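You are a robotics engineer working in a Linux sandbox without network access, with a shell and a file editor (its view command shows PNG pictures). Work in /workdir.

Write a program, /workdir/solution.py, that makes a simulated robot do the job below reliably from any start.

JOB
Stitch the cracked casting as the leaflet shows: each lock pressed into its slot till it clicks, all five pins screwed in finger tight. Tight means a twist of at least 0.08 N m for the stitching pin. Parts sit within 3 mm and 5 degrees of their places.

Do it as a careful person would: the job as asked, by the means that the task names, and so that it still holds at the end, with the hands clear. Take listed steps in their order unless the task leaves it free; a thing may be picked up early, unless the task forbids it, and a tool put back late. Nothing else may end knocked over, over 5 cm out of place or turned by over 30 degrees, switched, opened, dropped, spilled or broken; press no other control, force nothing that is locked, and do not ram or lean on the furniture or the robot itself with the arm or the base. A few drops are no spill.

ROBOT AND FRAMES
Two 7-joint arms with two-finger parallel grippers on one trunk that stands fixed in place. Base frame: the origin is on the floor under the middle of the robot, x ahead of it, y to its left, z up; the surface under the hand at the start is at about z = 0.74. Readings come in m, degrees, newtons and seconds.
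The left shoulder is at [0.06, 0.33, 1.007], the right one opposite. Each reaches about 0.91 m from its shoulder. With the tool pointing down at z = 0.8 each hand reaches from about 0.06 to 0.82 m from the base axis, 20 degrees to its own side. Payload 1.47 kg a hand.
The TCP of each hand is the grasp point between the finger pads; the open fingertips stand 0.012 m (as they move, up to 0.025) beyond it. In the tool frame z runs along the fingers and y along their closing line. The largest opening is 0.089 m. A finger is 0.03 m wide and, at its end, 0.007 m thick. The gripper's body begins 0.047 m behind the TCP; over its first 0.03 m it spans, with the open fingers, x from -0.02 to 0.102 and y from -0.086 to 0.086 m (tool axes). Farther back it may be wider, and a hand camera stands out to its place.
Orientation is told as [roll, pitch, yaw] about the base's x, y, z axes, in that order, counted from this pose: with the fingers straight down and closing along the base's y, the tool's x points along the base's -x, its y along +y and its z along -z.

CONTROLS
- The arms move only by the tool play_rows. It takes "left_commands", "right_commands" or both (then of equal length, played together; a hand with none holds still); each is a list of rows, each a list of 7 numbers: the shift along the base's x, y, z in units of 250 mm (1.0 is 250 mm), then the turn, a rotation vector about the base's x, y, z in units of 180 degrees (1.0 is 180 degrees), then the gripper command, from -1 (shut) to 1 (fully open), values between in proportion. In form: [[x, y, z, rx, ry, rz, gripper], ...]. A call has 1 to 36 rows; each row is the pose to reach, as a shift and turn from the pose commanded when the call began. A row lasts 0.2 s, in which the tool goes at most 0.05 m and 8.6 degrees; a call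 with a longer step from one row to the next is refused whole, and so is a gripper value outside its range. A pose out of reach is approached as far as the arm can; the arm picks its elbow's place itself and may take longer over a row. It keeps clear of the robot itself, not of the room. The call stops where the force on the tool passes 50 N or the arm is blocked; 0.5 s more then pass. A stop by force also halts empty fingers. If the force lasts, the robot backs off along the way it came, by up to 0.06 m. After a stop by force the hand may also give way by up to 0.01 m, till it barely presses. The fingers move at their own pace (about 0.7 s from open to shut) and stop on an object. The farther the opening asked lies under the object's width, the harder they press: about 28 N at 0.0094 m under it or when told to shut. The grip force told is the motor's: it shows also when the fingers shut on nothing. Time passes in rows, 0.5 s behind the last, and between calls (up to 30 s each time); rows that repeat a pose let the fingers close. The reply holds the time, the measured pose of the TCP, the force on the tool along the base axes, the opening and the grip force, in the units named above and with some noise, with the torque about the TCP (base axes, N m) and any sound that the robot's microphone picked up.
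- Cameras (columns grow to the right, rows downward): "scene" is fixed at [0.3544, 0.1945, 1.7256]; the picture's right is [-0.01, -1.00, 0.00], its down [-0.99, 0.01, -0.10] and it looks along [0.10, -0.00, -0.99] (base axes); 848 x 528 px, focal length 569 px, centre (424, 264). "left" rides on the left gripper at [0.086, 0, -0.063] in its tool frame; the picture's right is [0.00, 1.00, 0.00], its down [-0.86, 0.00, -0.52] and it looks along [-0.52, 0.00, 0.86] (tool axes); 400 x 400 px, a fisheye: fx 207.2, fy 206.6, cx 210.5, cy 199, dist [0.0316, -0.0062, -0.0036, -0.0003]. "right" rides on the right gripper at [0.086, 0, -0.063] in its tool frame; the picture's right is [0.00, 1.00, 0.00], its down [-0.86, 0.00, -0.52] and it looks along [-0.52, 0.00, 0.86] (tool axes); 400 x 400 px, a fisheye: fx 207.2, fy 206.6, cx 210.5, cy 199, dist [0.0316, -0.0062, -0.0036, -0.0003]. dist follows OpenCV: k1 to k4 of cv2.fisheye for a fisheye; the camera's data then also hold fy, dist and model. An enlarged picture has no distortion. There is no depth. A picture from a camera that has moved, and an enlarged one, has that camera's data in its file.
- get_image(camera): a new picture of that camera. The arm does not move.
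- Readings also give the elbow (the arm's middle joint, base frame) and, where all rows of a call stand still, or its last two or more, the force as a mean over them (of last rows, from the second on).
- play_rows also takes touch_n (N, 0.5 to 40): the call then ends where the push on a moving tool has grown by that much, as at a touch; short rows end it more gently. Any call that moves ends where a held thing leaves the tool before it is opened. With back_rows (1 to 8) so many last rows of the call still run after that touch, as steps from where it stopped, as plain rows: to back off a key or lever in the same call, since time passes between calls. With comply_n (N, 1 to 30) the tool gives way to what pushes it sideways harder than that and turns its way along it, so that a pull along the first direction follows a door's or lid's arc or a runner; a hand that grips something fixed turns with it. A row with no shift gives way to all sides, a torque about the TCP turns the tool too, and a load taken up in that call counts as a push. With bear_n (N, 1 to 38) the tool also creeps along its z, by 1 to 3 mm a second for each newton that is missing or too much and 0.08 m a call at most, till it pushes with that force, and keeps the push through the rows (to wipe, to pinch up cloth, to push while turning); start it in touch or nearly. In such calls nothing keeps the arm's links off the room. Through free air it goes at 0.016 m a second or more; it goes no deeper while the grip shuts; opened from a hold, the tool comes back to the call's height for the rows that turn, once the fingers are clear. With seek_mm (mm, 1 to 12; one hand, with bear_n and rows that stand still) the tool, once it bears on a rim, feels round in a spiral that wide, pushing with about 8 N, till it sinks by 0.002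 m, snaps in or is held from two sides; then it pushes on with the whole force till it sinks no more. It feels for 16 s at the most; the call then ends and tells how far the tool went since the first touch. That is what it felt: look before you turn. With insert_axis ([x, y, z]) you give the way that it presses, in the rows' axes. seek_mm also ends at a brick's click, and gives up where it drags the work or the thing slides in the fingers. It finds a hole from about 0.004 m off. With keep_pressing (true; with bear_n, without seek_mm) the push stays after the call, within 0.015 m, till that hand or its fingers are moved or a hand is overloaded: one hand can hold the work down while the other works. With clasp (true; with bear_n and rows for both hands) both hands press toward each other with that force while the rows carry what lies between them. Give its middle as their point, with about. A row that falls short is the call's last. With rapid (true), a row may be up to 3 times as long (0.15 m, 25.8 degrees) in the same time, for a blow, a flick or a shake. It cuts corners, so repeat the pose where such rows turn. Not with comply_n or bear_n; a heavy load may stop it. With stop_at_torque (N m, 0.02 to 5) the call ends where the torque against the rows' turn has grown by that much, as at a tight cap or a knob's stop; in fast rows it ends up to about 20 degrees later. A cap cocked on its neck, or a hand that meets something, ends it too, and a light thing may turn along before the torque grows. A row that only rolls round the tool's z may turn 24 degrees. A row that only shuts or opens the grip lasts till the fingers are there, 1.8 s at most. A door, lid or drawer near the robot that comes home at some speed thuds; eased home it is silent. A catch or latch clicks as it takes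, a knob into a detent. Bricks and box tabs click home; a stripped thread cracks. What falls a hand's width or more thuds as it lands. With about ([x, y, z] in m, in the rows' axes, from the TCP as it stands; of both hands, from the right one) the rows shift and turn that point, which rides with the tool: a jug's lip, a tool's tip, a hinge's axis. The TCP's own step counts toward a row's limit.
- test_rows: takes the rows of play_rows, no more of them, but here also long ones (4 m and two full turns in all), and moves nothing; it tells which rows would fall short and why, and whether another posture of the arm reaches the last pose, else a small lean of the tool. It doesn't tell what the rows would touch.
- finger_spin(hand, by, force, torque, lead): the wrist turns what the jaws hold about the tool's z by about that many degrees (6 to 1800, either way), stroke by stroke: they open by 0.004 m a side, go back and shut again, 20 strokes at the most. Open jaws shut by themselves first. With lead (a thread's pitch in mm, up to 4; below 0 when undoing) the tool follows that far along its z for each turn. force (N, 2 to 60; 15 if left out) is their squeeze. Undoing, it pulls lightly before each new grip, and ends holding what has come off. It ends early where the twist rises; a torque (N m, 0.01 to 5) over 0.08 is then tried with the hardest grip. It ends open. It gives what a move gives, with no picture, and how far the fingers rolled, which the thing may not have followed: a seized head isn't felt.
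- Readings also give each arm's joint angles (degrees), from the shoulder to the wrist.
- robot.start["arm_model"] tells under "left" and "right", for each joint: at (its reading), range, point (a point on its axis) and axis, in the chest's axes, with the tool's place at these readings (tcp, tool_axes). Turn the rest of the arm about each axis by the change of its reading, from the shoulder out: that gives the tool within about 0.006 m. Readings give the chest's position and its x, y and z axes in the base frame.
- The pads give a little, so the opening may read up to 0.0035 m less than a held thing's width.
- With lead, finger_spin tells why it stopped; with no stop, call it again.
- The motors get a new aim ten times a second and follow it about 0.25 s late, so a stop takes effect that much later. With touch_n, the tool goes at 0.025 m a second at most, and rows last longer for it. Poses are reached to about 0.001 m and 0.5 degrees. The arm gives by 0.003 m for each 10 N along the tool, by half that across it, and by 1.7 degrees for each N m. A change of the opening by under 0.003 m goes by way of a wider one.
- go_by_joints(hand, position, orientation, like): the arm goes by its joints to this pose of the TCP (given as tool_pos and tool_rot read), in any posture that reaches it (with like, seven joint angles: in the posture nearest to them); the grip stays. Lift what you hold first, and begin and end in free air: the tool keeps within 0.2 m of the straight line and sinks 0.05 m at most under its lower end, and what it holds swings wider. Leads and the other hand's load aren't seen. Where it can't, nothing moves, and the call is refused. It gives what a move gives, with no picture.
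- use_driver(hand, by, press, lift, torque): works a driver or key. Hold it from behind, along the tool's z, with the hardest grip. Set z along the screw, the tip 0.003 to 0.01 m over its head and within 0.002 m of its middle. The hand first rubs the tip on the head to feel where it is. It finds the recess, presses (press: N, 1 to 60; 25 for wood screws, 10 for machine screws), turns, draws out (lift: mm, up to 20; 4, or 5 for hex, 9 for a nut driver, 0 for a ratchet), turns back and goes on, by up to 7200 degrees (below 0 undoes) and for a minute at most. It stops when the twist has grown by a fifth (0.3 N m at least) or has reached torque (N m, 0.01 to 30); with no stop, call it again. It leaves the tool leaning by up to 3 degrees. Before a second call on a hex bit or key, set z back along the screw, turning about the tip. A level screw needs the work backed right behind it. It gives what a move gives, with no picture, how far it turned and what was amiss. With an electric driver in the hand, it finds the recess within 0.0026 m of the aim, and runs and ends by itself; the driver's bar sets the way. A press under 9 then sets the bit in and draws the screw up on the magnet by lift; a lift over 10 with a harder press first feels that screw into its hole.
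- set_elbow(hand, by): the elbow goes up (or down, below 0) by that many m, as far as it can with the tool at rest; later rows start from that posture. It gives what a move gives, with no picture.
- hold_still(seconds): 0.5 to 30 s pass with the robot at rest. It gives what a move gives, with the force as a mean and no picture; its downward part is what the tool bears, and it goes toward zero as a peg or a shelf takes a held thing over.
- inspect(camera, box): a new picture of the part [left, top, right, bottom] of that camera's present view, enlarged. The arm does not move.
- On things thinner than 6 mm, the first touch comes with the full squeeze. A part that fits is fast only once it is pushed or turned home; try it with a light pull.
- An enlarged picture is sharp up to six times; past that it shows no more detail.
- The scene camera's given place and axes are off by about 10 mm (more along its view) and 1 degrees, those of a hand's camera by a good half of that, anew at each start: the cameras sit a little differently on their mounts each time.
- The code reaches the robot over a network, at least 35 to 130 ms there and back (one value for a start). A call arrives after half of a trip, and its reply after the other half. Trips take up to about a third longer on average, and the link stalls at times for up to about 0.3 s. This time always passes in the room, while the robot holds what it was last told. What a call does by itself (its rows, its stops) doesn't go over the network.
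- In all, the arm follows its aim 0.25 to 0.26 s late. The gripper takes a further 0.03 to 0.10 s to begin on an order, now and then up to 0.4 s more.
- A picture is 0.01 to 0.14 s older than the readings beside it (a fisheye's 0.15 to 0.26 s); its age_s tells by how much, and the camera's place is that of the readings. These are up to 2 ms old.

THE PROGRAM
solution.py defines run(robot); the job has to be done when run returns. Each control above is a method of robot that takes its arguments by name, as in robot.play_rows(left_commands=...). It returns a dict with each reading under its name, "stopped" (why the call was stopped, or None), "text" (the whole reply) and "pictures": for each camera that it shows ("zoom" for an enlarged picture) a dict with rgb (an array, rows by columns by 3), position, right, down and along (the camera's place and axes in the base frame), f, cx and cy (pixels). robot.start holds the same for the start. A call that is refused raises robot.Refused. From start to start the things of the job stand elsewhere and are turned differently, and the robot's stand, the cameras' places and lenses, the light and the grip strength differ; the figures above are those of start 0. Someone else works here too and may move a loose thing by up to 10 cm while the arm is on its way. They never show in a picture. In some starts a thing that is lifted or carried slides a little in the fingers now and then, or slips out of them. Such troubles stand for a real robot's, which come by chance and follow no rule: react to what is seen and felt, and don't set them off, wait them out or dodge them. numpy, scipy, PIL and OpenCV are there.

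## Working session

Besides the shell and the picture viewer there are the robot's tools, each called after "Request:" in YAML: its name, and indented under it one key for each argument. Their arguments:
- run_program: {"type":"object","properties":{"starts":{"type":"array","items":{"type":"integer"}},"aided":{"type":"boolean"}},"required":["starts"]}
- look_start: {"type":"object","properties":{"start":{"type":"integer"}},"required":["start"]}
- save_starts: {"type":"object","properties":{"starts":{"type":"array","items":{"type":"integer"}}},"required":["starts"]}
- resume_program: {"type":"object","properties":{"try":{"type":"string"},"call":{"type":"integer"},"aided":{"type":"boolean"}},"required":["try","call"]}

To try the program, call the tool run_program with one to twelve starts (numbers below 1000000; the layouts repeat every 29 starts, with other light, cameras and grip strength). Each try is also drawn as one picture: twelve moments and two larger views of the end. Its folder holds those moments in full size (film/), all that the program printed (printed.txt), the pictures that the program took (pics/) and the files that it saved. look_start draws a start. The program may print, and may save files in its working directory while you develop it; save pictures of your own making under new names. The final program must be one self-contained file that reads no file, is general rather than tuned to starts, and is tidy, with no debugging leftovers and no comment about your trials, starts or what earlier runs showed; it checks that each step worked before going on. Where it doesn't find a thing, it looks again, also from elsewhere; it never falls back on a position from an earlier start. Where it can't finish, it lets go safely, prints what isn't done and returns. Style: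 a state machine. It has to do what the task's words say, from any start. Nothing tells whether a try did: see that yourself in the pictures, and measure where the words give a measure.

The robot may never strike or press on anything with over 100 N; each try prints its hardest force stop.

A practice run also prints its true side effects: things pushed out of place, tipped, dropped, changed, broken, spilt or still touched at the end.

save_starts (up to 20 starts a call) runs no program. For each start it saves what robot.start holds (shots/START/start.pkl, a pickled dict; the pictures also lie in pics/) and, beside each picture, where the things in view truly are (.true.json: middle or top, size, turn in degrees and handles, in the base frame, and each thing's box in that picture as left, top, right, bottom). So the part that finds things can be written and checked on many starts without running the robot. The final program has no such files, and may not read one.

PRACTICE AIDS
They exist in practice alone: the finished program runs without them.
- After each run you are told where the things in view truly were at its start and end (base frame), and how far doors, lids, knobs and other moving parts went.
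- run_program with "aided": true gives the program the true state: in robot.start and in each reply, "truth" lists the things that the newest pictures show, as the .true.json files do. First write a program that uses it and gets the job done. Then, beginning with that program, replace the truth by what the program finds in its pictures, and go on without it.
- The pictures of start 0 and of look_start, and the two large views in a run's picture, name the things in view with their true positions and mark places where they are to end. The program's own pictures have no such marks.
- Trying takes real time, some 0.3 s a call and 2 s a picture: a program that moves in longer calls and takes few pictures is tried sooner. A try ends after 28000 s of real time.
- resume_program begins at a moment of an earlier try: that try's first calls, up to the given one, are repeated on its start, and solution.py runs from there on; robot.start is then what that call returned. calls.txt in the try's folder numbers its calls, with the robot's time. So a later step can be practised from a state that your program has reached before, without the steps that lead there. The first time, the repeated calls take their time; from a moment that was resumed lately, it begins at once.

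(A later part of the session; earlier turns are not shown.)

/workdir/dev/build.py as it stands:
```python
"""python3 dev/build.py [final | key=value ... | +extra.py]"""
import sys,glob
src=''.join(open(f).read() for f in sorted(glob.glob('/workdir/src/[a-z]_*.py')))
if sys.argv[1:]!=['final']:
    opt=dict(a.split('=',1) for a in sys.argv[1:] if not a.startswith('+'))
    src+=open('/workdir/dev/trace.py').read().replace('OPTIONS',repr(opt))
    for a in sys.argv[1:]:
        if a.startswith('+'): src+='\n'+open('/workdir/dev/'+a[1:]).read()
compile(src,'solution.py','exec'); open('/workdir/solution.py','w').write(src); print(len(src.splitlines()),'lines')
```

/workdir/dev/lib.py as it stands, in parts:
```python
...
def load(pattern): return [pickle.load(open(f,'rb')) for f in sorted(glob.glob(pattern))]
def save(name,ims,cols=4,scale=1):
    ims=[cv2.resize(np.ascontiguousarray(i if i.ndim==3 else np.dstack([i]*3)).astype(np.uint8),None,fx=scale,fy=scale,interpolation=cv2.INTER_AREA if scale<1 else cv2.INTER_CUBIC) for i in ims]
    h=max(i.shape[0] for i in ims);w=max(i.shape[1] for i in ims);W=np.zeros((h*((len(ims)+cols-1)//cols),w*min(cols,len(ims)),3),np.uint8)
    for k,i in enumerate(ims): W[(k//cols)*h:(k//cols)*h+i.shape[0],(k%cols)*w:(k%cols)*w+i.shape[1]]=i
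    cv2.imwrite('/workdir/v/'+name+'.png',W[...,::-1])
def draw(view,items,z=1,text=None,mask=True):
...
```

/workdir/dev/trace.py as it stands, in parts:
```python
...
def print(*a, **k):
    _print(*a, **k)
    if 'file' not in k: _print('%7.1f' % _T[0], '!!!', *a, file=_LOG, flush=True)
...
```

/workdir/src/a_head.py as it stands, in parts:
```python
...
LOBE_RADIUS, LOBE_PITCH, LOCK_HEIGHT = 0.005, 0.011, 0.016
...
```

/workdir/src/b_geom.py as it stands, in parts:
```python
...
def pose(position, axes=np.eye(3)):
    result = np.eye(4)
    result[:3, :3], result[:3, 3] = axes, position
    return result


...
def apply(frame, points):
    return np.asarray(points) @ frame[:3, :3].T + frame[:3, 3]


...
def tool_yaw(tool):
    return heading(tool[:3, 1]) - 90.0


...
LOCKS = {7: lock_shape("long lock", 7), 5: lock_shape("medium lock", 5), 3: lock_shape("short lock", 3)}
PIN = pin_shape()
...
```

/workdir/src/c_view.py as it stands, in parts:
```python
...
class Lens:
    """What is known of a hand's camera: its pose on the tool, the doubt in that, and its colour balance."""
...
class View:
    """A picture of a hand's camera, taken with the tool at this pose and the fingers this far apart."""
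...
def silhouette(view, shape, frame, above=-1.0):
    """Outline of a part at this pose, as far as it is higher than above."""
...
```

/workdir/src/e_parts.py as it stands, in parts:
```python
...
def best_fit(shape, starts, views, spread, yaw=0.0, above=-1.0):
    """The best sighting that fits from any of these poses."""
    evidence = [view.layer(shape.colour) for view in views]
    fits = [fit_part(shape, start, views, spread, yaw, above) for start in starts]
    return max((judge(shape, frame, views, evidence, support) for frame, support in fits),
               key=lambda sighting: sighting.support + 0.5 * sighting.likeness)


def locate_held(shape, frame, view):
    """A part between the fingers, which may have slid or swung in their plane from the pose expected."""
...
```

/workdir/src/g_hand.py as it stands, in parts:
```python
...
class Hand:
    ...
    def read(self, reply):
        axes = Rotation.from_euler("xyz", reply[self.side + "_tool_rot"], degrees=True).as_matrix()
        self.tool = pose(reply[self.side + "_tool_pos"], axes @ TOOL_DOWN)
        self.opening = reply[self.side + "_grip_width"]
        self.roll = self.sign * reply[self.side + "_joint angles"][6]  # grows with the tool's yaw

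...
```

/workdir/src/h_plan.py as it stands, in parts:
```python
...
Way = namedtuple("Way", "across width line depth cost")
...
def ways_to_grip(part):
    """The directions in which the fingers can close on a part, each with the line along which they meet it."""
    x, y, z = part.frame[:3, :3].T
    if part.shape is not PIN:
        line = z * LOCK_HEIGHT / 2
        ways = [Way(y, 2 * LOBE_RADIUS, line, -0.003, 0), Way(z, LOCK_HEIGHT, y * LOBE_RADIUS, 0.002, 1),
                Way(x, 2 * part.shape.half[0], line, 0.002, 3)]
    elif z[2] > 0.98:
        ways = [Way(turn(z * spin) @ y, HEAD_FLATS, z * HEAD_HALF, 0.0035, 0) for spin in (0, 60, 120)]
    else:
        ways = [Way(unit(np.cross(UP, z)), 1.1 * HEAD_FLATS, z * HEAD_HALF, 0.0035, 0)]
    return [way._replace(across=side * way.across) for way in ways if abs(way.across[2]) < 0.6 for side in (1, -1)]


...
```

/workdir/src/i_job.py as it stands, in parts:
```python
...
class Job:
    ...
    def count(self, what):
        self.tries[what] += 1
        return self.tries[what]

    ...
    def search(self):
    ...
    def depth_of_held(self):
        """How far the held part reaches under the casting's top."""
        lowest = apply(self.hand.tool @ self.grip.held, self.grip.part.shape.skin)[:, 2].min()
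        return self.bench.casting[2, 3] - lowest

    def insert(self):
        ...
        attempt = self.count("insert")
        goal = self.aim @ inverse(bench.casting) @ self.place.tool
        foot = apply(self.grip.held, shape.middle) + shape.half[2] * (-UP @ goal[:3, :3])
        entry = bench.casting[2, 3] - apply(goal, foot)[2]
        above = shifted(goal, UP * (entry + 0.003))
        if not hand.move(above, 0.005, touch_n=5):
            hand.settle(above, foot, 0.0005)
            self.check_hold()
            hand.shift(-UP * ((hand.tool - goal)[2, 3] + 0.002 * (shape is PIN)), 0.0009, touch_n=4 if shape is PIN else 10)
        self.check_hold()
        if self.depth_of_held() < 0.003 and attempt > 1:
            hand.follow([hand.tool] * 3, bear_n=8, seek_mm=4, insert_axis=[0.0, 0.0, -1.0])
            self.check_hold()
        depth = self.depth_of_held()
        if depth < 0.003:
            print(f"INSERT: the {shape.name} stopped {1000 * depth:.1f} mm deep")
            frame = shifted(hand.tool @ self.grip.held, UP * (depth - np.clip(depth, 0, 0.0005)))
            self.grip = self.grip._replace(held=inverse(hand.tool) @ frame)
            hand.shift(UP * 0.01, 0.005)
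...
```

```bash
cd /workdir; cat src/e_parts.py src/f_bench.py; cat dev/lib.py
```

```text
# ---------------------------------------------------------------------------- finding the parts

class Sighting(namedtuple("Sighting", "shape frame area likeness support")):
    """A part's pose, with how much of its colour it explains, how pure that is, and how well its edges fit."""

    @property
    def sure(self):
        return self.likeness > 0.3 and self.support > 0.5

    @property
    def middle(self):
        return apply(self.frame, self.shape.middle)

    @property
    def stands_on_mat(self):
        return self.frame[2, 2] > 0.999 and abs(self.middle[2] - self.shape.half[2] - TABLE) < 0.0015


def judge(shape, frame, views, evidence, support):
    """The sighting of a part at this pose; evidence holds a likeness image for each view."""
    total = covered = 0.0
    for view, likeness in zip(views, evidence):
        mask = view.cover(shape.pieces, frame) * view.layer("clear")
        total += float(np.sum(mask * likeness)) / view.focal.prod()
        covered += float(mask.sum()) / view.focal.prod()
    support = [share for share in support if share > 0] or [0.0]
    return Sighting(shape, frame, total, total / max(covered, 1e-4), float(np.mean(support)))


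def fit_part(shape, frame, views, spread, yaw=0.0, above=-1.0):
    """Refine a part's pose on its edges. spread is for a shift and a turn in level axes of this yaw."""
    axes = turn([0, 0, yaw])

    def trial(values):
        return moved(frame, np.r_[axes @ values[:3], axes @ values[3:]])

    values, support = fit_edges(lambda values: [silhouette(view, shape, trial(values), above) for view in views],
                                lambda values, outline: outline.view.project(apply(trial(values), outline.points)),
                                spread, (0.003, 0.002, 0.0012, 0.0008, 0.0006))
    return trial(values), support


def fit_resting(shape, frame, views, evidence):
    """The best sighting near a pose in which the part keeps its height and its lean."""
    starts = [frame] if shape is not PIN else [frame, frame @ pose(np.zeros(3), turn([0, 0, 30]))]
    fits = [fit_part(shape, start, views, (0.003, 0.003, 0.0003, 0, 0, 20)) for start in starts]
    frame, support = max(fits, key=lambda fit: sum(fit[1]))
    return judge(shape, frame, views, evidence, support)


def fill(view, likeness, shape, frame, shifts):
    """How much of the likeness image a part would cover, shifted by each of these from its pose."""
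    step = max(1, round(0.0022 * view.scale(frame[:3, 3])))
    rows, columns = np.nonzero(view.cover(shape.pieces, frame)[::step, ::step])
    offsets = view.project(frame[:3, 3] + shifts) - view.project(frame[:3, 3])
    return view.sample(likeness, offsets[:, None] + step * np.c_[columns, rows]).sum(1) * step ** 2 / view.focal.prod()


def guess_poses(shapes, views, evidence, centre, radius, levels):
    """The few shapes and resting poses round centre that best cover the parts' colour in all views."""
    smooth = [cv2.GaussianBlur(likeness, (0, 0), 0.0007 * view.scale(centre))
              for view, likeness in zip(views, evidence)]
    shifts, guesses = grid(radius, 0.002), []
    for shape, level in product(shapes, levels):
        for index, axes in enumerate(shape.rests):
            frame = pose(np.r_[centre[:2] - (axes @ shape.middle)[:2], level + shape.rest_height(axes)], axes)
            areas = sum(fill(view, likeness, shape, frame, shifts) for view, likeness in zip(views, smooth))
            favour = 1.25 if index < len(shape.upright) else 1.0
            guesses.append((favour * areas.max(), shape, shifted(frame, shifts[areas.argmax()])))
    guesses.sort(key=lambda guess: -guess[0])
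    chosen = []
    for area, shape, frame in guesses:
        if area > max(0.6 * guesses[0][0], 0) and len(chosen) < 4 and all(
                kind is not shape or distance(frame, other) > 0.008 or np.linalg.norm(turn_between(frame, other)) > 25
                for kind, other in chosen):
            chosen.append((shape, frame))
    return chosen


def locate(shapes, views, evidence, centre, radius, levels):
    """The part of one of these shapes that best explains the views round centre, or None."""
    sightings = [fit_resting(shape, frame, views, evidence)
                 for shape, frame in guess_poses(shapes, views, evidence, centre, radius, levels)]
    if not sightings:
        return None
    best = max(sightings, key=lambda sighting: sighting.area * (0.3 + sighting.support))
    if len(views) > 1:
        frame, support = fit_part(best.shape, best.frame, views, (0.003, 0.003, 0.004, 15, 15, 15))
        if np.mean(support) > best.support + 0.12:
            best = judge(best.shape, frame, views, evidence, support)
    return best


def best_fit(shape, starts, views, spread, yaw=0.0, above=-1.0):
    """The best sighting that fits from any of these poses."""
    evidence = [view.layer(shape.colour) for view in views]
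    fits = [fit_part(shape, start, views, spread, yaw, above) for start in starts]
    return max((judge(shape, frame, views, evidence, support) for frame, support in fits),
               key=lambda sighting: sighting.support + 0.5 * sighting.likeness)


def locate_held(shape, frame, view):
    """A part between the fingers, which may have slid or swung in their plane from the pose expected."""
    yaw, spin = tool_yaw(view.tool), 8 if shape is PIN else 0.5
    unmoved = best_fit(shape, [frame], [view], (0.003, 0.001, 0.0003, 0.2, 0.4, spin), yaw)
    if unmoved.support > 0.7:
        return unmoved
    axes = turn([0, 0, yaw])
    starts = [moved(frame, np.r_[axes @ [along, 0, 0], axes @ [0, swing, 0]])
              for along, swing in product((-0.01, -0.005, 0, 0.005, 0.01), (-24, -12, 0, 12, 24))]
    slid = best_fit(shape, starts, [view], (0.004, 0.001, 0.002, 1, 10, spin), yaw)
    return slid if slid.support > unmoved.support + 0.08 else unmoved


def locate_seated(seat, casting, view):
    """The part in a seat, at whatever depth."""
    spins = (0, 20, 40) if seat.shape is PIN else (0,)
    starts = [seat.frame(casting, depth) @ pose(np.zeros(3), turn([0, 0, spin]))
              for depth, spin in product(np.arange(seat.home_depth, 0.002, -0.0045), spins)]
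    spread = (0.0003, 0.0003, 0.004, 0, 0, 15 if seat.shape is PIN else 0.5)
    return best_fit(seat.shape, starts, [view], spread, above=casting[2, 3] + 0.0015)


# ---------------------------------------------------------------------------- the work place

def from_above(views, layer, points):
    """A layer at these points, mainly from the views that look most steeply at them; 0 where none shows them."""
    total, weights = 0.0, 1e-5
    for view in views:
        pixels = view.project(points)
        weight = view.sample(view.layer("clear"), pixels) * unit(view.camera[:3, 3] - points)[..., 2] ** 10
        total, weights = total + weight * view.sample(view.layer(layer), pixels), weights + weight
    return np.float32(total / weights)


def match_block(image, points, half, yaws, allowed):
    """The score and pose of the rectangle that is best set off from its surroundings in an image of points."""
    best = (0.0, None)
    around = level_grid(np.zeros(3), math.hypot(*half) + 0.02, points[0, 1, 0] - points[0, 0, 0])
    for yaw in yaws:
        beyond = (np.abs(around @ turn([0, 0, yaw]))[..., :2] - half).max(-1)
        inside, band = beyond < 0, (beyond >= 0) & (beyond < 0.016)
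        scores = cv2.filter2D(image, -1, inside / inside.sum() - band / band.sum()) * allowed / 2
        if scores.max() > best[0]:
            best = (scores.max(), pose(points.reshape(-1, 3)[scores.argmax()], turn([0, 0, yaw])))
    return best


class Bench:
    """What is known of the work place: its large things, the loose parts, and the parts in their seats."""

    def __init__(self):
        self.casting = self.mat = self.rack = self.leaflet = None
        self.loose = []  # sightings
        self.filled, self.done = set(), set()  # seats with a part in them, and those where it is home

    def map_out(self, views):
        """Find the mat, the foot of the leaflet and the rack in wide views."""
        plane = pose([*self.casting[:2, 3], TABLE], self.casting[:3, :3])
        local = level_grid(np.zeros(3), 0.6, 0.004)
        points = apply(plane, local)
        mat = from_above(views, "mat", points)
        labels, count = ndimage.label(ndimage.binary_opening(mat > 0, iterations=2))
        if not count:
            return
        spots = local[labels == 1 + np.bincount(labels.ravel())[1:].argmax()]
        low, high = spots.min(0), spots.max(0)
        if self.mat is not None:
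            known = apply(inverse(plane) @ self.mat.frame, [-self.mat.half, self.mat.half])
            low, high = np.minimum(low, known.min(0)), np.maximum(high, known.max(0))
        self.mat = Box(plane @ pose((low + high) / 2), (high - low) / 2)

        behind = self.mat.spans(points, -0.02) & (points[..., 0] > self.casting[0, 3] + LUGS_HALF[0])
        ahead = -heading(plane[:3, 0])
        score, strip = match_block(-mat, local, (0.016, LEAFLET_HALF_WIDTH), ahead + np.arange(-25, 26), behind)
        if score > 0.3:
            self.leaflet = plane @ strip @ pose([-0.016, 0, 0])

        wood = from_above(views, "wood", points + UP * 2 * RACK_HALF[2]) * self.mat.spans(points)
        score, rack = match_block(wood, local, RACK_HALF[:2], range(0, 180, 3), self.mat.spans(points))
        if score > 0.6:
            self.rack = Box(shifted(plane @ rack, UP * RACK_HALF[2]), np.array(RACK_HALF))

    def platforms(self):
        """The things that a part can lie on, besides the mat."""
        plate = Box(self.casting @ pose([0, 0, -CASTING_HEIGHT / 2]), np.array([*PLATE_HALF, CASTING_HEIGHT / 2]))
        return [plate] + ([] if self.rack is None else [self.rack])

    def leaflet_box(self):
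        face = self.leaflet @ pose(np.zeros(3), turn([0, -LEAFLET_SLOPE, 0]))
        half = np.array([LEAFLET_FACE / 2, LEAFLET_HALF_WIDTH + 0.005, 0.07])
        return Box(face @ pose(half * [1, 0, -1]), half)

    def parts(self, without=()):
        """Shape and pose of each known part, but for these sightings and seats."""
        loose = [(part.shape, part.frame) for part in self.loose if not any(part is other for other in without)]
        return loose + [(seat.shape, seat.frame(self.casting, seat.home_depth if seat in self.done else seat.depth))
                        for seat in self.filled if not any(seat is other for other in without)]

    def obstacles(self, without=()):
        """Boxes round all that stands on the table, what may stand beside the mat, and the wall behind it."""
        if self.casting is None:
            return []
        boxes = self.platforms() + [shape.box(frame) for shape, frame in self.parts(without)]
        boxes.append(Box(self.casting @ pose([0, 0, LUGS_HALF[2] - CASTING_HEIGHT]), np.array(LUGS_HALF)))
        if self.leaflet is not None:
            boxes.append(self.leaflet_box())
        if self.mat is not None and self.mat.half[1] > 0.33:
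            boxes += [Box(self.mat.frame @ pose([0, side * (self.mat.half[1] + 0.24), 0]), np.array([0.6, 0.2, 0.055]))
                      for side in (-1, 1)]
        if self.mat is not None and self.mat.half[0] > 0.28:
            boxes.append(Box(self.mat.frame @ pose([self.mat.half[0] + 0.1, 0, 0]), np.array([0.1, 1.0, 1.0])))
        return boxes

    def levels(self, point, radius):
        """Heights of the surfaces on which a part near this point may rest."""
        tops = [box.top for box in self.platforms() if box.spans(point, radius)]
        return tops + [TABLE] * (not any(box.spans(point, -radius - 0.01) for box in self.platforms()))

    def evidence(self, view, colour, without=()):
        """A view's likeness to a colour, less what the other known parts explain."""
        known = np.zeros(view.layer(colour).shape, np.uint8)
        for shape, frame in self.parts(without):
            size = 2 * math.ceil(0.002 * view.scale(frame[:3, 3])) + 1
            known |= cv2.dilate(view.cover(shape.pieces, frame), np.ones((size, size), np.uint8))
        return np.where(known, np.minimum(view.layer(colour), 0), view.layer(colour))

    def spots(self, view, colour, thorough):
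        """Places where a wide view shows this colour unexplained; on the casting and the mat's edge if thorough."""
        likeness = self.evidence(view, colour)
        if self.leaflet is not None:
            box = self.leaflet_box()
            skin = taper(*[((-box.half[0], box.half[0]), (-box.half[1], box.half[1]), z)
                           for z in (-box.half[2], box.half[2] + 0.004)], 0.02)
            skin = apply(box.frame, skin)
            likeness = likeness * (1 - view.cover([skin[skin[:, 2] > TABLE - 0.005]], np.eye(4)))
        points = level_grid(np.array([*view.camera[:2, 3], TABLE + 0.015]), 1.15 * (view.camera[2, 3] - TABLE), 0.002)
        found = (view.sample(likeness, view.project(points)) > 0.3) & self.mat.spans(points, 0.01)
        labels, count = ndimage.label(ndimage.binary_closing(ndimage.binary_opening(found), iterations=2))
        blobs = [points[labels == label] for label in range(1, count + 1)]
        around = ring(0.045 if colour == "gold" else 0.02, 0.0)
        places = [blob.mean(0) for blob in blobs if 12 <= len(blob) <= 1500
                  and view.sample(view.layer("clear"), view.project(blob.mean(0) + around)).mean() > 0.85]
        plain = [self.mat.spans(place, -0.02) and not self.platforms()[0].spans(place, 0.008) for place in places]
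        return [*compress(places, plain), *compress(places, np.logical_not(plain) & thorough)]

    def sight(self, colour, views, centre, radius, without=()):
        """The part of this colour that the views show round centre, or None."""
        evidence = [self.evidence(view, colour, without) for view in views]
        shapes = [shape for shape in (PIN, *LOCKS.values()) if shape.colour == colour]
        part = locate(shapes, views, evidence, centre, radius, self.levels(centre, radius))
        return part if part is not None and part.sure else None

    def missing(self):
        """How many parts of each shape are neither seated nor known to lie anywhere."""
        return (Counter(seat.shape for seat in SEATS if seat not in self.filled)
                - Counter(part.shape for part in self.loose))

    def forget(self, part):
        self.loose = [other for other in self.loose if other is not part]

    def forget_vanished(self, view):
        """Drop the loose parts in whose place a view shows the bare mat."""
        for part in self.loose:
            mask = view.cover(part.shape.pieces, part.frame) * view.layer("clear") > 0
            if mask.sum() > 60 and np.mean(view.layer(part.shape.colour)[mask] < -0.9) > 0.75:
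                self.forget(part)
import glob,pickle,sys,os,time
SRC='/workdir/src/'
exec(''.join(open(f).read() for f in sorted(glob.glob(SRC+'[a-z]_*.py'))))
np.set_printoptions(precision=4,suppress=True,linewidth=200)
def toolpose(read,h): return pose(read[h+'_tool_pos'],Rotation.from_euler('xyz',read[h+'_tool_rot'],degrees=True).as_matrix()@TOOL_DOWN)
def load(pattern): return [pickle.load(open(f,'rb')) for f in sorted(glob.glob(pattern))]
def save(name,ims,cols=4,scale=1):
    ims=[cv2.resize(np.ascontiguousarray(i if i.ndim==3 else np.dstack([i]*3)).astype(np.uint8),None,fx=scale,fy=scale,interpolation=cv2.INTER_AREA if scale<1 else cv2.INTER_CUBIC) for i in ims]
    h=max(i.shape[0] for i in ims);w=max(i.shape[1] for i in ims);W=np.zeros((h*((len(ims)+cols-1)//cols),w*min(cols,len(ims)),3),np.uint8)
    for k,i in enumerate(ims): W[(k//cols)*h:(k//cols)*h+i.shape[0],(k%cols)*w:(k%cols)*w+i.shape[1]]=i
    cv2.imwrite('/workdir/v/'+name+'.png',W[...,::-1])
def draw(view,items,z=1,text=None,mask=True):
    im=cv2.resize(np.array(view.picture['rgb']),None,fx=z,fy=z,interpolation=cv2.INTER_CUBIC)
    if mask:
        c,_=cv2.findContours(cv2.resize(view.layer('clear').astype(np.uint8),None,fx=z,fy=z),cv2.RETR_LIST,cv2.CHAIN_APPROX_NONE); cv2.drawContours(im,c,-1,(0,160,255),1)
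    for P in items:
        for u in view.project(P) if len(P) else []:
            u=((u+.5)*z-.5).round().astype(int)
            if 0<=u[0]<im.shape[1] and 0<=u[1]<im.shape[0]: im[u[1],u[0]]=(0,255,0)
    if text: cv2.putText(im,text,(3,14),0,0.45,(255,255,0),1)
    return im
```

```bash
cd /workdir; cat >> dev/lib.py <<'E'
def getview(run,n):
    d=pickle.load(open(glob.glob('/workdir/runs/%s/v%03d.pkl'%(run,n))[0],'rb')); pic=d['pic']; pic['rgb']=cv2.imdecode(pic['rgb'],1)
    lens=Lens.__new__(Lens); lens.__dict__.update(d['lens']); v=View(pic,lens,d['tool'],d['opening']); v.d=d; return v
def fs(F): return '(%.4f %.4f %.4f|%s)' % (*F[:3, 3], ' '.join('%.1f' % v for v in Rotation.from_matrix(F[:3, :3]).as_euler('xyz', degrees=True)))
def ss(r): return None if r is None else '%s %s like %.2f sup %.2f' % (r.shape.name, fs(r.frame), r.likeness, r.support)
E
cat > dev/t13.py <<'E'
from lib import *
ims=[]
for run,n in (('011_start27',24),('011_start27',25),('011_start27',34)):
    v=getview(run,n); sh=LOCKS[7]
    exp=v.tool@pose([0,0,0.0274],np.diag([1,-1,-1.]))
    for sp in ((0.003, 0.001, 0.0003, 0.2, 0.4, 0.5),):
        u=best_fit(sh,[exp],[v],sp,tool_yaw(v.tool)); print(fs(exp),ss(u))
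    r=locate_held(sh,exp,v); print(ss(r))
    ims+= [draw(v,[apply(exp,silhouette(v,sh,exp).points)],1.5),draw(v,[apply(r.frame,silhouette(v,sh,r.frame).points)],1.5)]
    print(v.picture['rgb'].shape)
save('a',ims,2)
E
cd dev; python3 t13.py; grep -h "locate_held\|INSERT:" ../runs/011_start{0,14}/log.txt | cut -c1-230
```

```text
(0.5310 0.1413 0.7911|-0.1 -0.3 0.2) long lock (0.5301 0.1414 0.7912|-0.1 0.3 0.3) like 0.98 sup 0.77
long lock (0.5301 0.1414 0.7912|-0.1 0.3 0.3) like 0.98 sup 0.77
(400, 400, 3)
(0.5323 0.1414 0.7829|0.4 -2.1 -0.3) long lock (0.5318 0.1416 0.7828|0.4 -1.9 -0.1) like 0.99 sup 0.67
long lock (0.5314 0.1416 0.7832|0.8 0.7 -0.0) like 0.99 sup 0.83
(400, 400, 3)
(0.5273 0.1832 0.7919|0.1 0.2 0.1) long lock (0.5272 0.1834 0.7920|0.1 0.9 0.2) like 0.99 sup 0.73
long lock (0.5272 0.1834 0.7920|0.1 0.9 0.2) like 0.99 sup 0.73
(400, 400, 3)
   95.0    locate_held ('long lock (0.5800 0.1913 0.7923|-0.1 0.5 0.4) like 0.98 sup 0.81', 'moved', [-0.1, -0.0, 0.0], [0.0, -0.4, -0.1], 'TRUE long s err [0.  0.3 0.3] yaw -90.0 tilt 0') 0.1s
  129.6    locate_held ('long lock (0.5771 0.2325 0.7907|-0.2 0.4 0.4) like 0.98 sup 0.84', 'moved', [-0.3, -0.1, 0.2], [0.0, -0.2, -0.2], 'TRUE long s err [ 0.1  0.5 -0.3] yaw 90.0 tilt 0') 0.1s
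  134.0 !!! INSERT: the long lock stopped 0.5 mm deep
  136.3    locate_held ('long lock (0.5793 0.2341 0.7835|-0.2 0.2 0.4) like 0.96 sup 0.81', 'moved', [0.2, 0.1, -0.1], [0.0, -0.4, -0.0], 'TRUE long s err [0.3 0.1 0.5] yaw 90.0 tilt 0') 0.1s
   91.0    locate_held ('long lock (0.6313 0.1358 0.7911|-0.0 0.3 0.3) like 0.98 sup 0.80', 'moved', [0.1, -0.0, -0.0], [-0.0, -0.3, -0.1], 'TRUE long s err [-0.7 -0.2  0.1] yaw 90.0 tilt 0') 0.1s
  123.7    locate_held ('long lock (0.6301 0.0897 0.7913|-0.3 0.6 0.0) like 0.96 sup 0.83', 'moved', [-0.0, -0.0, -0.0], [-0.1, -0.4, -0.1], 'TRUE long s err [0.1 0.7 0.3] yaw 90.0 tilt 2') 0.1s
  130.8 !!! INSERT: the long lock stopped 2.0 mm deep
  133.0    locate_held ('long lock (0.6327 0.0918 0.7839|-0.2 -0.4 0.0) like 0.94 sup 0.79', 'moved', [1.1, -0.0, 0.3], [-0.0, 0.2, 0.1], 'TRUE long s err [ 0.7 -0.2  0.9] yaw 90.0 tilt 2') 0.1s
```

View /workdir/v/a.png

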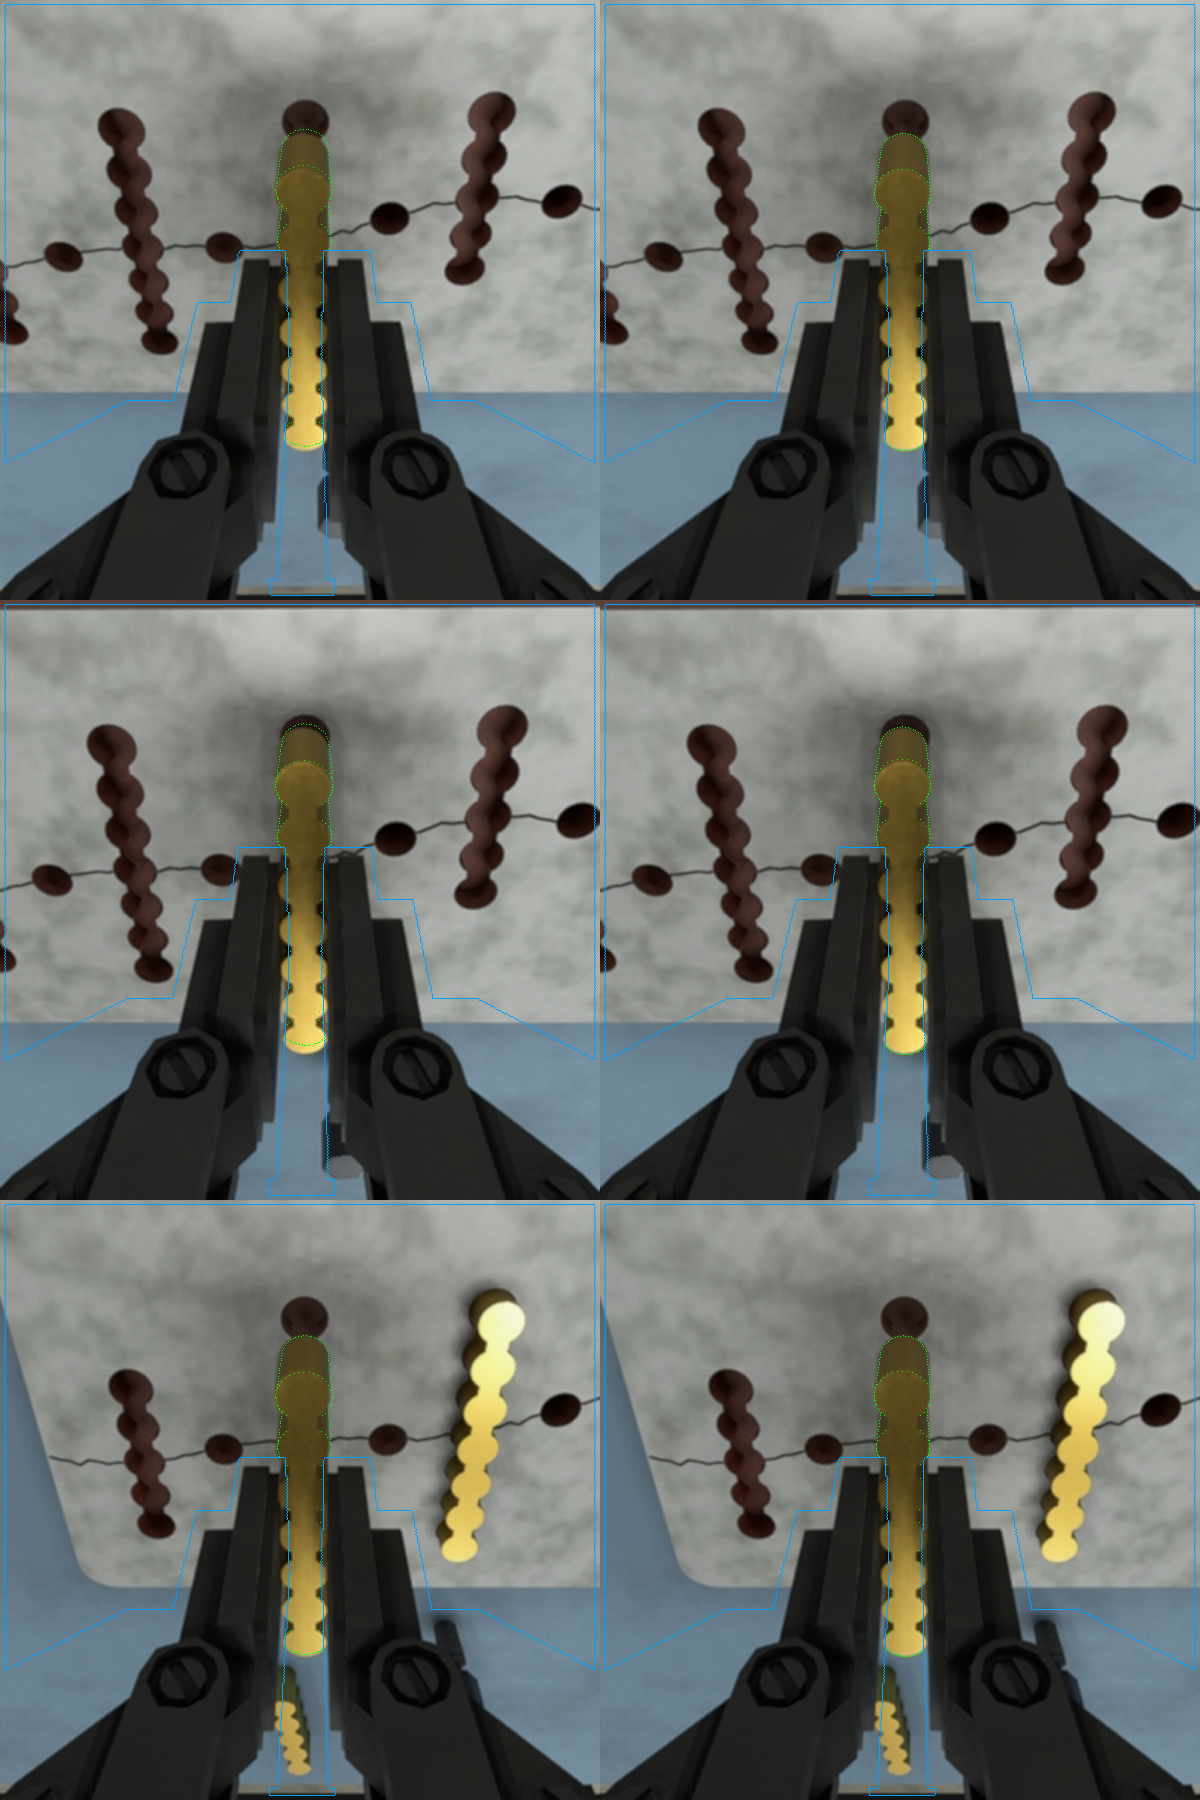

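```bash
cd /workdir; python3 - <<'E'
import re
def sub(f,a,b):
    s=open(f).read(); assert s.count(a)==1,(f,a,s.count(a)); open(f,'w').write(s.replace(a,b))
sub('src/h_plan.py','''        ways = [Way(y, 2 * LOBE_RADIUS, line, -0.003, 0), Way(z, LOCK_HEIGHT, y * LOBE_RADIUS, 0.002, 1),
                Way(x, 2 * part.shape.half[0], line, 0.002, 3)]''','''        ways = [Way(y, 2 * LOBE_RADIUS, line, 0.001, 0), Way(y, 2 * LOBE_RADIUS, line, -0.003, 2.5),
                Way(z, LOCK_HEIGHT, y * LOBE_RADIUS, 0.002, 1), Way(x, 2 * part.shape.half[0], line, 0.002, 5)]''')
sub('src/e_parts.py','slid.support > unmoved.support + 0.08','slid.support > unmoved.support + 0.15')
sub('src/i_job.py','touch_n=4 if shape is PIN else 10)','touch_n=4 if shape is PIN else 6)')
sub('src/i_job.py','if self.depth_of_held() < 0.003 and attempt > 1:','if self.depth_of_held() < 0.003:')
E
cat > dev/edit.py <<'E'
def sub(f,a,b):
    f='/workdir/src/'+f if '/' not in f else f
    s=open(f).read(); assert s.count(a)==1,(f,a,s.count(a)); open(f,'w').write(s.replace(a,b))
E
cat > dev/brief.py <<'E'
"""python3 dev/brief.py RUNGLOB : one line for each part's handling, and all troubles"""
import sys,glob,re
for f in sorted(glob.glob('/workdir/runs/%s/log.txt'%sys.argv[1])):
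    print('#####',f.split('/')[-2]); line=''; L=open(f).read().split('\n')
    for l in L:
        m=re.match(r'\s*([\d.]+) == (\w+) (\w+) call (\d+)',l)
        if m:
            t,st,h,c=m.groups()
            if st=='CHOOSE': print(line); line='%4.0f c%s %s'%(float(t),c,h[0])
            elif st not in('EXAMINE','PICK','CARRY','ALIGN','INSERT','PRESS','VERIFY','SCREW'): line+=' '+st
        elif '   grip ' in l:
            m=re.search(r'grip (\w)\w+ (\w+).*?\|(\S+) (\S+) .*cost (\S+) width (\S+) open (\S+) pitch (\S+) bank (\S+)',l); g=' [%s %s%s c%s p%s b%s]'%(m[1],m[2],'' if abs(float(m[3]))+abs(float(m[4]))<3 else ' tilt'+m[3],m[5],m[8],m[9])
            line=re.sub(r' \[[^\[]*\]$','',line)+g
        elif 'locate_held' in l:
            m=re.search(r"sup (\S+)', 'moved', \[(.*?)\], \[(.*?)\]",l); line+=' held(%s|%s|%s)'%(m[1],m[2].replace(',',''),m[3].replace(',',''))
        elif 'seek_mm' in l: line+=' SEEK'
        elif 'heard' in l: line+=' '+re.search(r"heard: ([^'\"]*)",l)[1]
        elif '!!!' in l: line+=' <<'+l.split('!!! ')[1]+'>>'
        elif 'Traceback' in l: line+=' TRACEBACK'
    print(line, 'end', L[-2][:8])
E
python3 dev/build.py; python3 dev/brief.py '011*'
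```

```text
1843 lines
##### 011_start0
 MAKE_ROOM FIND_CASTING CALIBRATE SEARCH
  72 c60 l [l long c0.7 p0 b0] held(0.81|-0.1 -0.0 0.0|0.0 -0.4 -0.1) snap
 112 c83 l [l long c1.0 p0 b0] held(0.84|-0.3 -0.1 0.2|0.0 -0.2 -0.2) <<INSERT: the long lock stopped 0.5 mm deep>> held(0.81|0.2 0.1 -0.1|0.0 -0.4 -0.0) snap LEAVE <<Not done: medium lock 1, medium lock 2, short lock 1, short lock 2, pin 1, pin 2, pin 3, pin 4, pin 5>> end   155.3 
##### 011_start14
 MAKE_ROOM FIND_CASTING CALIBRATE SEARCH
  68 c62 l [l long c1.1 p0 b0] held(0.80|0.1 -0.0 -0.0|-0.0 -0.3 -0.1) snap
 109 c89 l [l long c1.9 p0 b0] held(0.83|-0.0 -0.0 -0.0|-0.1 -0.4 -0.1) <<INSERT: the long lock stopped 2.0 mm deep>> held(0.79|1.1 -0.0 0.3|-0.0 0.2 0.1) snap LEAVE <<Not done: medium lock 1, medium lock 2, short lock 1, short lock 2, pin 1, pin 2, pin 3, pin 4, pin 5>> end   151.3 
##### 011_start27
 MAKE_ROOM FIND_CASTING CALIBRATE SEARCH
  71 c62 l [l long c0.9 p0 b0] held(0.78|-1.3 -0.3 2.0|-0.0 -1.9 -0.2) <<INSERT: the long lock stopped 2.0 mm deep>> held(0.81|1.2 0.1 -0.2|0.0 -0.6 -0.1) snap
 121 c97 l [l long c0.8 p0 b0] <<PICK: the long lock has slipped out>> RECOVER SEARCH
 138 c112 l [l long c0.7 p0 b0] <<CARRY: the long lock has slipped out>> RECOVER SEARCH
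 157 c129 l [l long c2.3 p0 b0] held(0.82|-1.7 -0.2 2.1|-0.5 -1.9 -0.2) <<INSERT: the long lock stopped 2.3 mm deep>> held(0.84|1.3 0.1 -0.0|-0.0 -0.4 0.1) snap LEAVE <<Not done: medium lock 1, medium lock 2, short lock 1, short lock 2, pin 1, pin 2, pin 3, pin 4, pin 5>> end   201.4 
```

Request:
run_program:
  starts: [0,27,3,1]
  aided: true

```text
start 0: the program ran to its end; ended at 1468 s after 764 calls; force stops 0; side effects: none; picture: runs/012_start0/film.png
truly, at the start (base frame, m): medium stitching lock middle [0.514, 0.322, 0.748], turned -88.0 degrees; long stitching lock middle [0.621, 0.454, 0.748], turned 42.0 degrees; long stitching lock middle [0.416, 0.403, 0.748], turned 177.0 degrees; medium stitching lock middle [0.442, 0.308, 0.748], turned 174.0 degrees; short stitching lock middle [0.461, 0.22, 0.748], turned 82.0 degrees; short stitching lock middle [0.513, 0.424, 0.748], turned -175.0 degrees; stitching pin middle [0.626, -0.007, 0.759], turned -161.0 degrees; stitching pin middle [0.44, -0.104, 0.759], turned 104.0 degrees; stitching pin middle [0.481, 0.036, 0.759], turned -62.0 degrees; stitching pin middle [0.677, 0.169, 0.759], turned 10.0 degrees; stitching pin middle [0.411, 0.111, 0.759], turned 9.0 degrees; pin rack middle [0.592, -0.065, 0.749], turned -90.0 degrees; cracked casting middle [0.582, 0.17, 0.753], turned -90.0 degrees; brass wire wheel middle [0.427, -0.247, 0.747], turned -56.0 degrees; brass wire wheel middle [0.532, -0.247, 0.747], turned -39.0 degrees; red nylon wheel middle [0.427, -0.341, 0.747], turned -22.0 degrees
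truly, at the end (base frame, m): medium stitching lock middle [0.588, 0.493, 0.745], turned -13.0 degrees; long stitching lock middle [0.58, 0.191, 0.765], turned -90.0 degrees; long stitching lock middle [0.578, 0.233, 0.765], turned 90.0 degrees; medium stitching lock middle [0.593, 0.149, 0.765], turned 89.0 degrees; short stitching lock middle [0.461, 0.22, 0.748], turned 82.0 degrees; short stitching lock middle [0.513, 0.424, 0.748], turned -175.0 degrees; stitching pin middle [0.626, -0.007, 0.759], turned -161.0 degrees; stitching pin middle [0.44, -0.104, 0.759], turned 104.0 degrees; stitching pin middle [0.481, 0.036, 0.759], turned -62.0 degrees; stitching pin middle [0.677, 0.169, 0.759], turned 10.0 degrees; stitching pin middle [0.411, 0.111, 0.759], turned 9.0 degrees; steel wire wheel middle [0.427, -0.435, 0.747], turned -73.0 degrees; brush head gearbox middle [0.5, -0.585, 0.81], turned -90.0 degrees; red nylon wheel middle [0.427, -0.341, 0.747], turned -22.0 degrees; red nylon wheel middle [0.532, -0.435, 0.747], turned -5.0 degrees; spacer collar middle [0.397, -0.72, 0.747], turned -90.0 degrees
CARRY: the medium lock has slipped out
PICK: the fingers shut to 0 mm, not on the medium lock
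PICK: the medium lock has slipped out
Not done: medium lock 1, short lock 1, short lock 2, pin 1, pin 2, pin 3, pin 4, pin 5

start 27: the program ran to its end; ended at 1530 s after 954 calls; force stops 0; side effects: none; picture: runs/012_start27/film.png
truly, at the start (base frame, m): medium stitching lock middle [0.372, 0.19, 0.748], turned -82.0 degrees; long stitching lock middle [0.612, 0.41, 0.748], turned -163.0 degrees; long stitching lock middle [0.638, 0.223, 0.748], turned -171.0 degrees; medium stitching lock middle [0.682, 0.388, 0.748], turned -97.0 degrees; short stitching lock middle [0.651, 0.143, 0.748], turned -179.0 degrees; short stitching lock middle [0.47, 0.347, 0.748], turned 172.0 degrees; stitching pin middle [0.373, -0.033, 0.759], turned 7.0 degrees; stitching pin middle [0.423, 0.13, 0.759], turned 69.0 degrees; stitching pin middle [0.516, -0.068, 0.758], turned 115.0 degrees; stitching pin middle [0.659, -0.114, 0.759], turned -32.0 degrees; stitching pin middle [0.659, -0.006, 0.759], turned -160.0 degrees; pin rack middle [0.503, -0.11, 0.749], turned -110.0 degrees; cracked casting middle [0.532, 0.12, 0.753], turned -90.0 degrees; brass wire wheel middle [0.482, -0.297, 0.747], turned -39.0 degrees; brass wire wheel middle [0.377, -0.297, 0.747], turned -56.0 degrees; steel wire wheel middle [0.482, -0.391, 0.747], turned -90.0 degrees
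truly, at the end (base frame, m): medium stitching lock middle [0.542, 0.1, 0.765], turned -89.0 degrees; long stitching lock middle [0.528, 0.142, 0.765], turned 91.0 degrees; long stitching lock middle [0.526, 0.184, 0.765], turned 91.0 degrees; medium stitching lock middle [0.518, 0.226, 0.765], turned -89.0 degrees; short stitching lock middle [0.537, 0.058, 0.765], turned 91.0 degrees; short stitching lock middle [0.536, 0.016, 0.765], turned 90.0 degrees; stitching pin middle [0.522, 0.205, 0.771], turned 69.0 degrees; stitching pin middle [0.423, 0.13, 0.759], turned 69.0 degrees; stitching pin middle [0.659, -0.114, 0.759], turned -32.0 degrees; stitching pin middle [0.659, -0.006, 0.759], turned -160.0 degrees; steel wire wheel middle [0.377, -0.485, 0.747], turned -73.0 degrees; red nylon wheel middle [0.377, -0.391, 0.747], turned -22.0 degrees; red nylon wheel middle [0.482, -0.485, 0.747], turned -5.0 degrees; brush head gearbox middle [0.45, -0.635, 0.81], turned -90.0 degrees; steel wire wheel middle [0.482, -0.391, 0.747], turned -90.0 degrees; brass wire wheel middle [0.377, -0.297, 0.747], turned -56.0 degrees
PICK: the fingers shut to 0 mm, not on the long lock
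VERIFY: pin 1 is not fast yet, 4.1 mm over its place
REGRIP: pin 1 does not show in its seat
REGRIP: pin 1 does not show in its seat
EXAMINE: the pin is not where it was
EXAMINE: the pin is not where it was
EXAMINE: the pin is not where it was
EXAMINE: the pin is not where it was
EXAMINE: the pin is not where it was
EXAMINE: the pin is not where it was
EXAMINE: the pin is not where it was
EXAMINE: the pin is not where it was
EXAMINE: the pin is not where it was
EXAMINE: the pin is not where it was
EXAMINE: the pin is not where it was
EXAMINE: the pin is not where it was
EXAMINE: the pin is not where it was
EXAMINE: the pin is not where it was
EXAMINE: the pin is not where it was
EXAMINE: the pin is not where it was
EXAMINE: the pin is not where it was
EXAMINE: the pin is not where it was
EXAMINE: the pin is not where it was
EXAMINE: the pin is not where it was
EXAMINE: the pin is not where it was
EXAMINE: the pin is not where it was
EXAMINE: the pin is not where it was
EXAMINE: the pin is not where it was
EXAMINE: the pin is not where it was
EXAMINE: the pin is not where it was
Not done: pin 1, pin 2, pin 3, pin 4, pin 5

start 3: the program ran to its end; ended at 1495 s after 1076 calls; force stops 0; side effects: none; picture: runs/012_start3/film.png
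truly, at the start (base frame, m): medium stitching lock middle [0.525, 0.029, 0.748], turned 170.0 degrees; long stitching lock middle [0.726, 0.305, 0.748], turned -47.0 degrees; long stitching lock middle [0.466, 0.095, 0.748], turned 139.0 degrees; medium stitching lock middle [0.475, 0.275, 0.748], turned 74.0 degrees; short stitching lock middle [0.631, 0.354, 0.748], turned -1.0 degrees; short stitching lock middle [0.445, 0.39, 0.748], turned 11.0 degrees; stitching pin middle [0.792, -0.221, 0.759], turned -50.0 degrees; stitching pin middle [0.514, -0.026, 0.759], turned -59.0 degrees; stitching pin middle [0.442, -0.244, 0.759], turned 45.0 degrees; stitching pin middle [0.735, 0.128, 0.759], turned -129.0 degrees; stitching pin middle [0.554, -0.24, 0.759], turned 51.0 degrees; brass wire wheel middle [0.477, -0.347, 0.747], turned -56.0 degrees; cracked casting middle [0.632, 0.07, 0.753], turned -90.0 degrees; pin rack middle [0.642, -0.165, 0.749], turned -90.0 degrees; brass wire wheel middle [0.582, -0.347, 0.747], turned -39.0 degrees; red nylon wheel middle [0.477, -0.441, 0.747], turned -22.0 degrees
truly, at the end (base frame, m): medium stitching lock middle [0.643, 0.049, 0.765], turned -90.0 degrees; long stitching lock middle [0.628, 0.133, 0.765], turned -90.0 degrees; long stitching lock middle [0.63, 0.091, 0.765], turned 90.0 degrees; medium stitching lock middle [0.621, 0.175, 0.765], turned 90.0 degrees; short stitching lock middle [0.636, -0.035, 0.765], turned -90.0 degrees; short stitching lock middle [0.638, 0.007, 0.765], turned -90.0 degrees; stitching pin middle [0.792, -0.221, 0.759], turned -50.0 degrees; stitching pin middle [0.625, 0.154, 0.771], turned 9.0 degrees; stitching pin middle [0.628, 0.112, 0.771], turned 128.0 degrees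; stitching pin middle [0.637, 0.07, 0.771], turned -49.0 degrees; stitching pin middle [0.642, 0.028, 0.771], turned 70.0 degrees; steel wire wheel middle [0.477, -0.535, 0.747], turned -73.0 degrees; red nylon wheel middle [0.477, -0.441, 0.747], turned -22.0 degrees; wooden caddy middle [0.417, 0.675, 0.762], turned -90.0 degrees; brass wire wheel middle [0.477, -0.347, 0.747], turned -56.0 degrees; red nylon wheel middle [0.582, -0.535, 0.747], turned -5.0 degrees
CALIBRATE: the right camera's views of the casting do not agree
CALIBRATE: the right camera's views of the casting do not agree
CALIBRATE: the right camera's views of the casting do not agree
CALIBRATE: the right camera's views of the casting do not agree
CALIBRATE: the right camera's views of the casting do not agree
CALIBRATE: the right camera's views of the casting do not agree
CALIBRATE: the right camera's views of the casting do not agree
CALIBRATE: the right camera's views of the casting do not agree
CALIBRATE: the right camera's views of the casting do not agree
CALIBRATE: the right camera's views of the casting do not agree
CALIBRATE: the right camera's views of the casting do not agree
CALIBRATE: the right camera's views of the casting do not agree
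CALIBRATE: the right camera's views of the casting do not agree
CALIBRATE: the right camera's views of the casting do not agree
CALIBRATE: the right camera's views of the casting do not agree
CALIBRATE: the right camera's views of the casting do not agree
CALIBRATE: the right camera's views of the casting do not agree
CALIBRATE: the right camera's views of the casting do not agree
CALIBRATE: the right camera's views of the casting do not agree
CALIBRATE: the right camera's views of the casting do not agree
CALIBRATE: the right camera's views of the casting do not agree
CALIBRATE: the right camera's views of the casting do not agree
CALIBRATE: the right camera's views of the casting do not agree
CALIBRATE: the right camera's views of the casting do not agree
CALIBRATE: the right camera's views of the casting do not agree
CALIBRATE: the right camera's views of the casting do not agree
CALIBRATE: the right camera's views of the casting do not agree
CALIBRATE: the right camera's views of the casting do not agree
CALIBRATE: the right camera's views of the casting do not agree
CALIBRATE: the right camera's views of the casting do not agree
Not done: pin 5

start 1: the program ran to its end; ended at 1449 s after 977 calls; force stops 0; side effects: none; picture: runs/012_start1/film.png
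truly, at the start (base frame, m): medium stitching lock middle [0.659, 0.564, 0.748], turned -76.0 degrees; long stitching lock middle [0.61, 0.409, 0.748], turned 37.0 degrees; long stitching lock middle [0.764, 0.345, 0.748], turned -173.0 degrees; medium stitching lock middle [0.592, 0.492, 0.748], turned 84.0 degrees; short stitching lock middle [0.519, 0.373, 0.748], turned -81.0 degrees; short stitching lock middle [0.475, 0.318, 0.748], turned 113.0 degrees; stitching pin middle [0.523, 0.245, 0.759], turned 68.0 degrees; stitching pin middle [0.765, -0.059, 0.759], turned -83.0 degrees; stitching pin middle [0.527, 0.135, 0.759], turned 99.0 degrees; stitching pin middle [0.749, 0.113, 0.759], turned 156.0 degrees; stitching pin middle [0.51, -0.055, 0.759], turned -27.0 degrees; brass wire wheel middle [0.477, -0.197, 0.747], turned -56.0 degrees; pin rack middle [0.642, -0.015, 0.749], turned -90.0 degrees; cracked casting middle [0.632, 0.22, 0.753], turned -90.0 degrees; brass wire wheel middle [0.582, -0.197, 0.747], turned -39.0 degrees
truly, at the end (base frame, m): medium stitching lock middle [0.643, 0.199, 0.765], turned -90.0 degrees; long stitching lock middle [0.63, 0.241, 0.765], turned -90.0 degrees; long stitching lock middle [0.628, 0.283, 0.765], turned -89.0 degrees; medium stitching lock middle [0.621, 0.325, 0.765], turned 90.0 degrees; short stitching lock middle [0.638, 0.157, 0.765], turned -89.0 degrees; short stitching lock middle [0.636, 0.115, 0.765], turned 90.0 degrees; stitching pin middle [0.625, 0.304, 0.771], turned 151.0 degrees; stitching pin middle [0.647, 0.133, 0.772], turned -60.0 degrees; stitching pin middle [0.628, 0.262, 0.771], turned -151.0 degrees; stitching pin middle [0.642, 0.178, 0.771], turned 150.0 degrees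; stitching pin middle [0.637, 0.22, 0.771], turned 70.0 degrees; steel wire wheel middle [0.477, -0.385, 0.747], turned -73.0 degrees; brush head gearbox middle [0.55, -0.535, 0.81], turned -90.0 degrees; spacer collar middle [0.447, -0.67, 0.747], turned -90.0 degrees; spacer collar middle [0.512, -0.67, 0.747], turned -21.0 degrees; red nylon wheel middle [0.477, -0.291, 0.747], turned -22.0 degrees
EXAMINE: the short lock is not where it was
INSERT: the pin stopped -0.1 mm deep
INSERT: the pin stopped 0.7 mm deep
REGRIP: pin 5 does not show in its seat
REGRIP: pin 5 does not show in its seat
EXAMINE: the pin is not where it was
EXAMINE: the pin is not where it was
EXAMINE: the pin here is not to be taken now
EXAMINE: the pin is not where it was
EXAMINE: the pin is not where it was
EXAMINE: the pin is not where it was
EXAMINE: the pin is not where it was
EXAMINE: the pin is not where it was
EXAMINE: the pin is not where it was
EXAMINE: the pin is not where it was
SEARCH: the left hand has no clear way to [ 0.403 -0.173  0.93 ]
SEARCH: the left hand has no clear way to [ 0.403 -0.173  0.93 ]
SEARCH: the left hand has no clear way to [ 0.403 -0.173  0.93 ]
SEARCH: the left hand has no clear way to [ 0.403 -0.173  0.93 ]
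SEARCH: the left hand has no clear way to [ 0.403 -0.173  0.93 ]
SEARCH: the left hand has no clear way to [ 0.403 -0.173  0.93 ]
SEARCH: the left hand has no clear way to [ 0.403 -0.173  0.93 ]
SEARCH: the left hand has no clear way to [ 0.403 -0.173  0.93 ]
SEARCH: the left hand has no clear way to [ 0.403 -0.173  0.93 ]
SEARCH: the left hand has no clear way to [ 0.403 -0.173  0.93 ]
SEARCH: the left hand has no clear way to [ 0.403 -0.173  0.93 ]
SEARCH: the left hand has no clear way to [ 0.403 -0.173  0.93 ]
SEARCH: the left hand has no clear way to [ 0.403 -0.173  0.93 ]
SEARCH: the left hand has no clear way to [ 0.403 -0.173  0.93 ]
SEARCH: the left hand has no clear way to [ 0.403 -0.173  0.93 ]
SEARCH: the left hand has no clear way to [ 0.403 -0.173  0.93 ]
SEARCH: the left hand has no clear way to [ 0.403 -0.173  0.93 ]
Not done: pin 5
```

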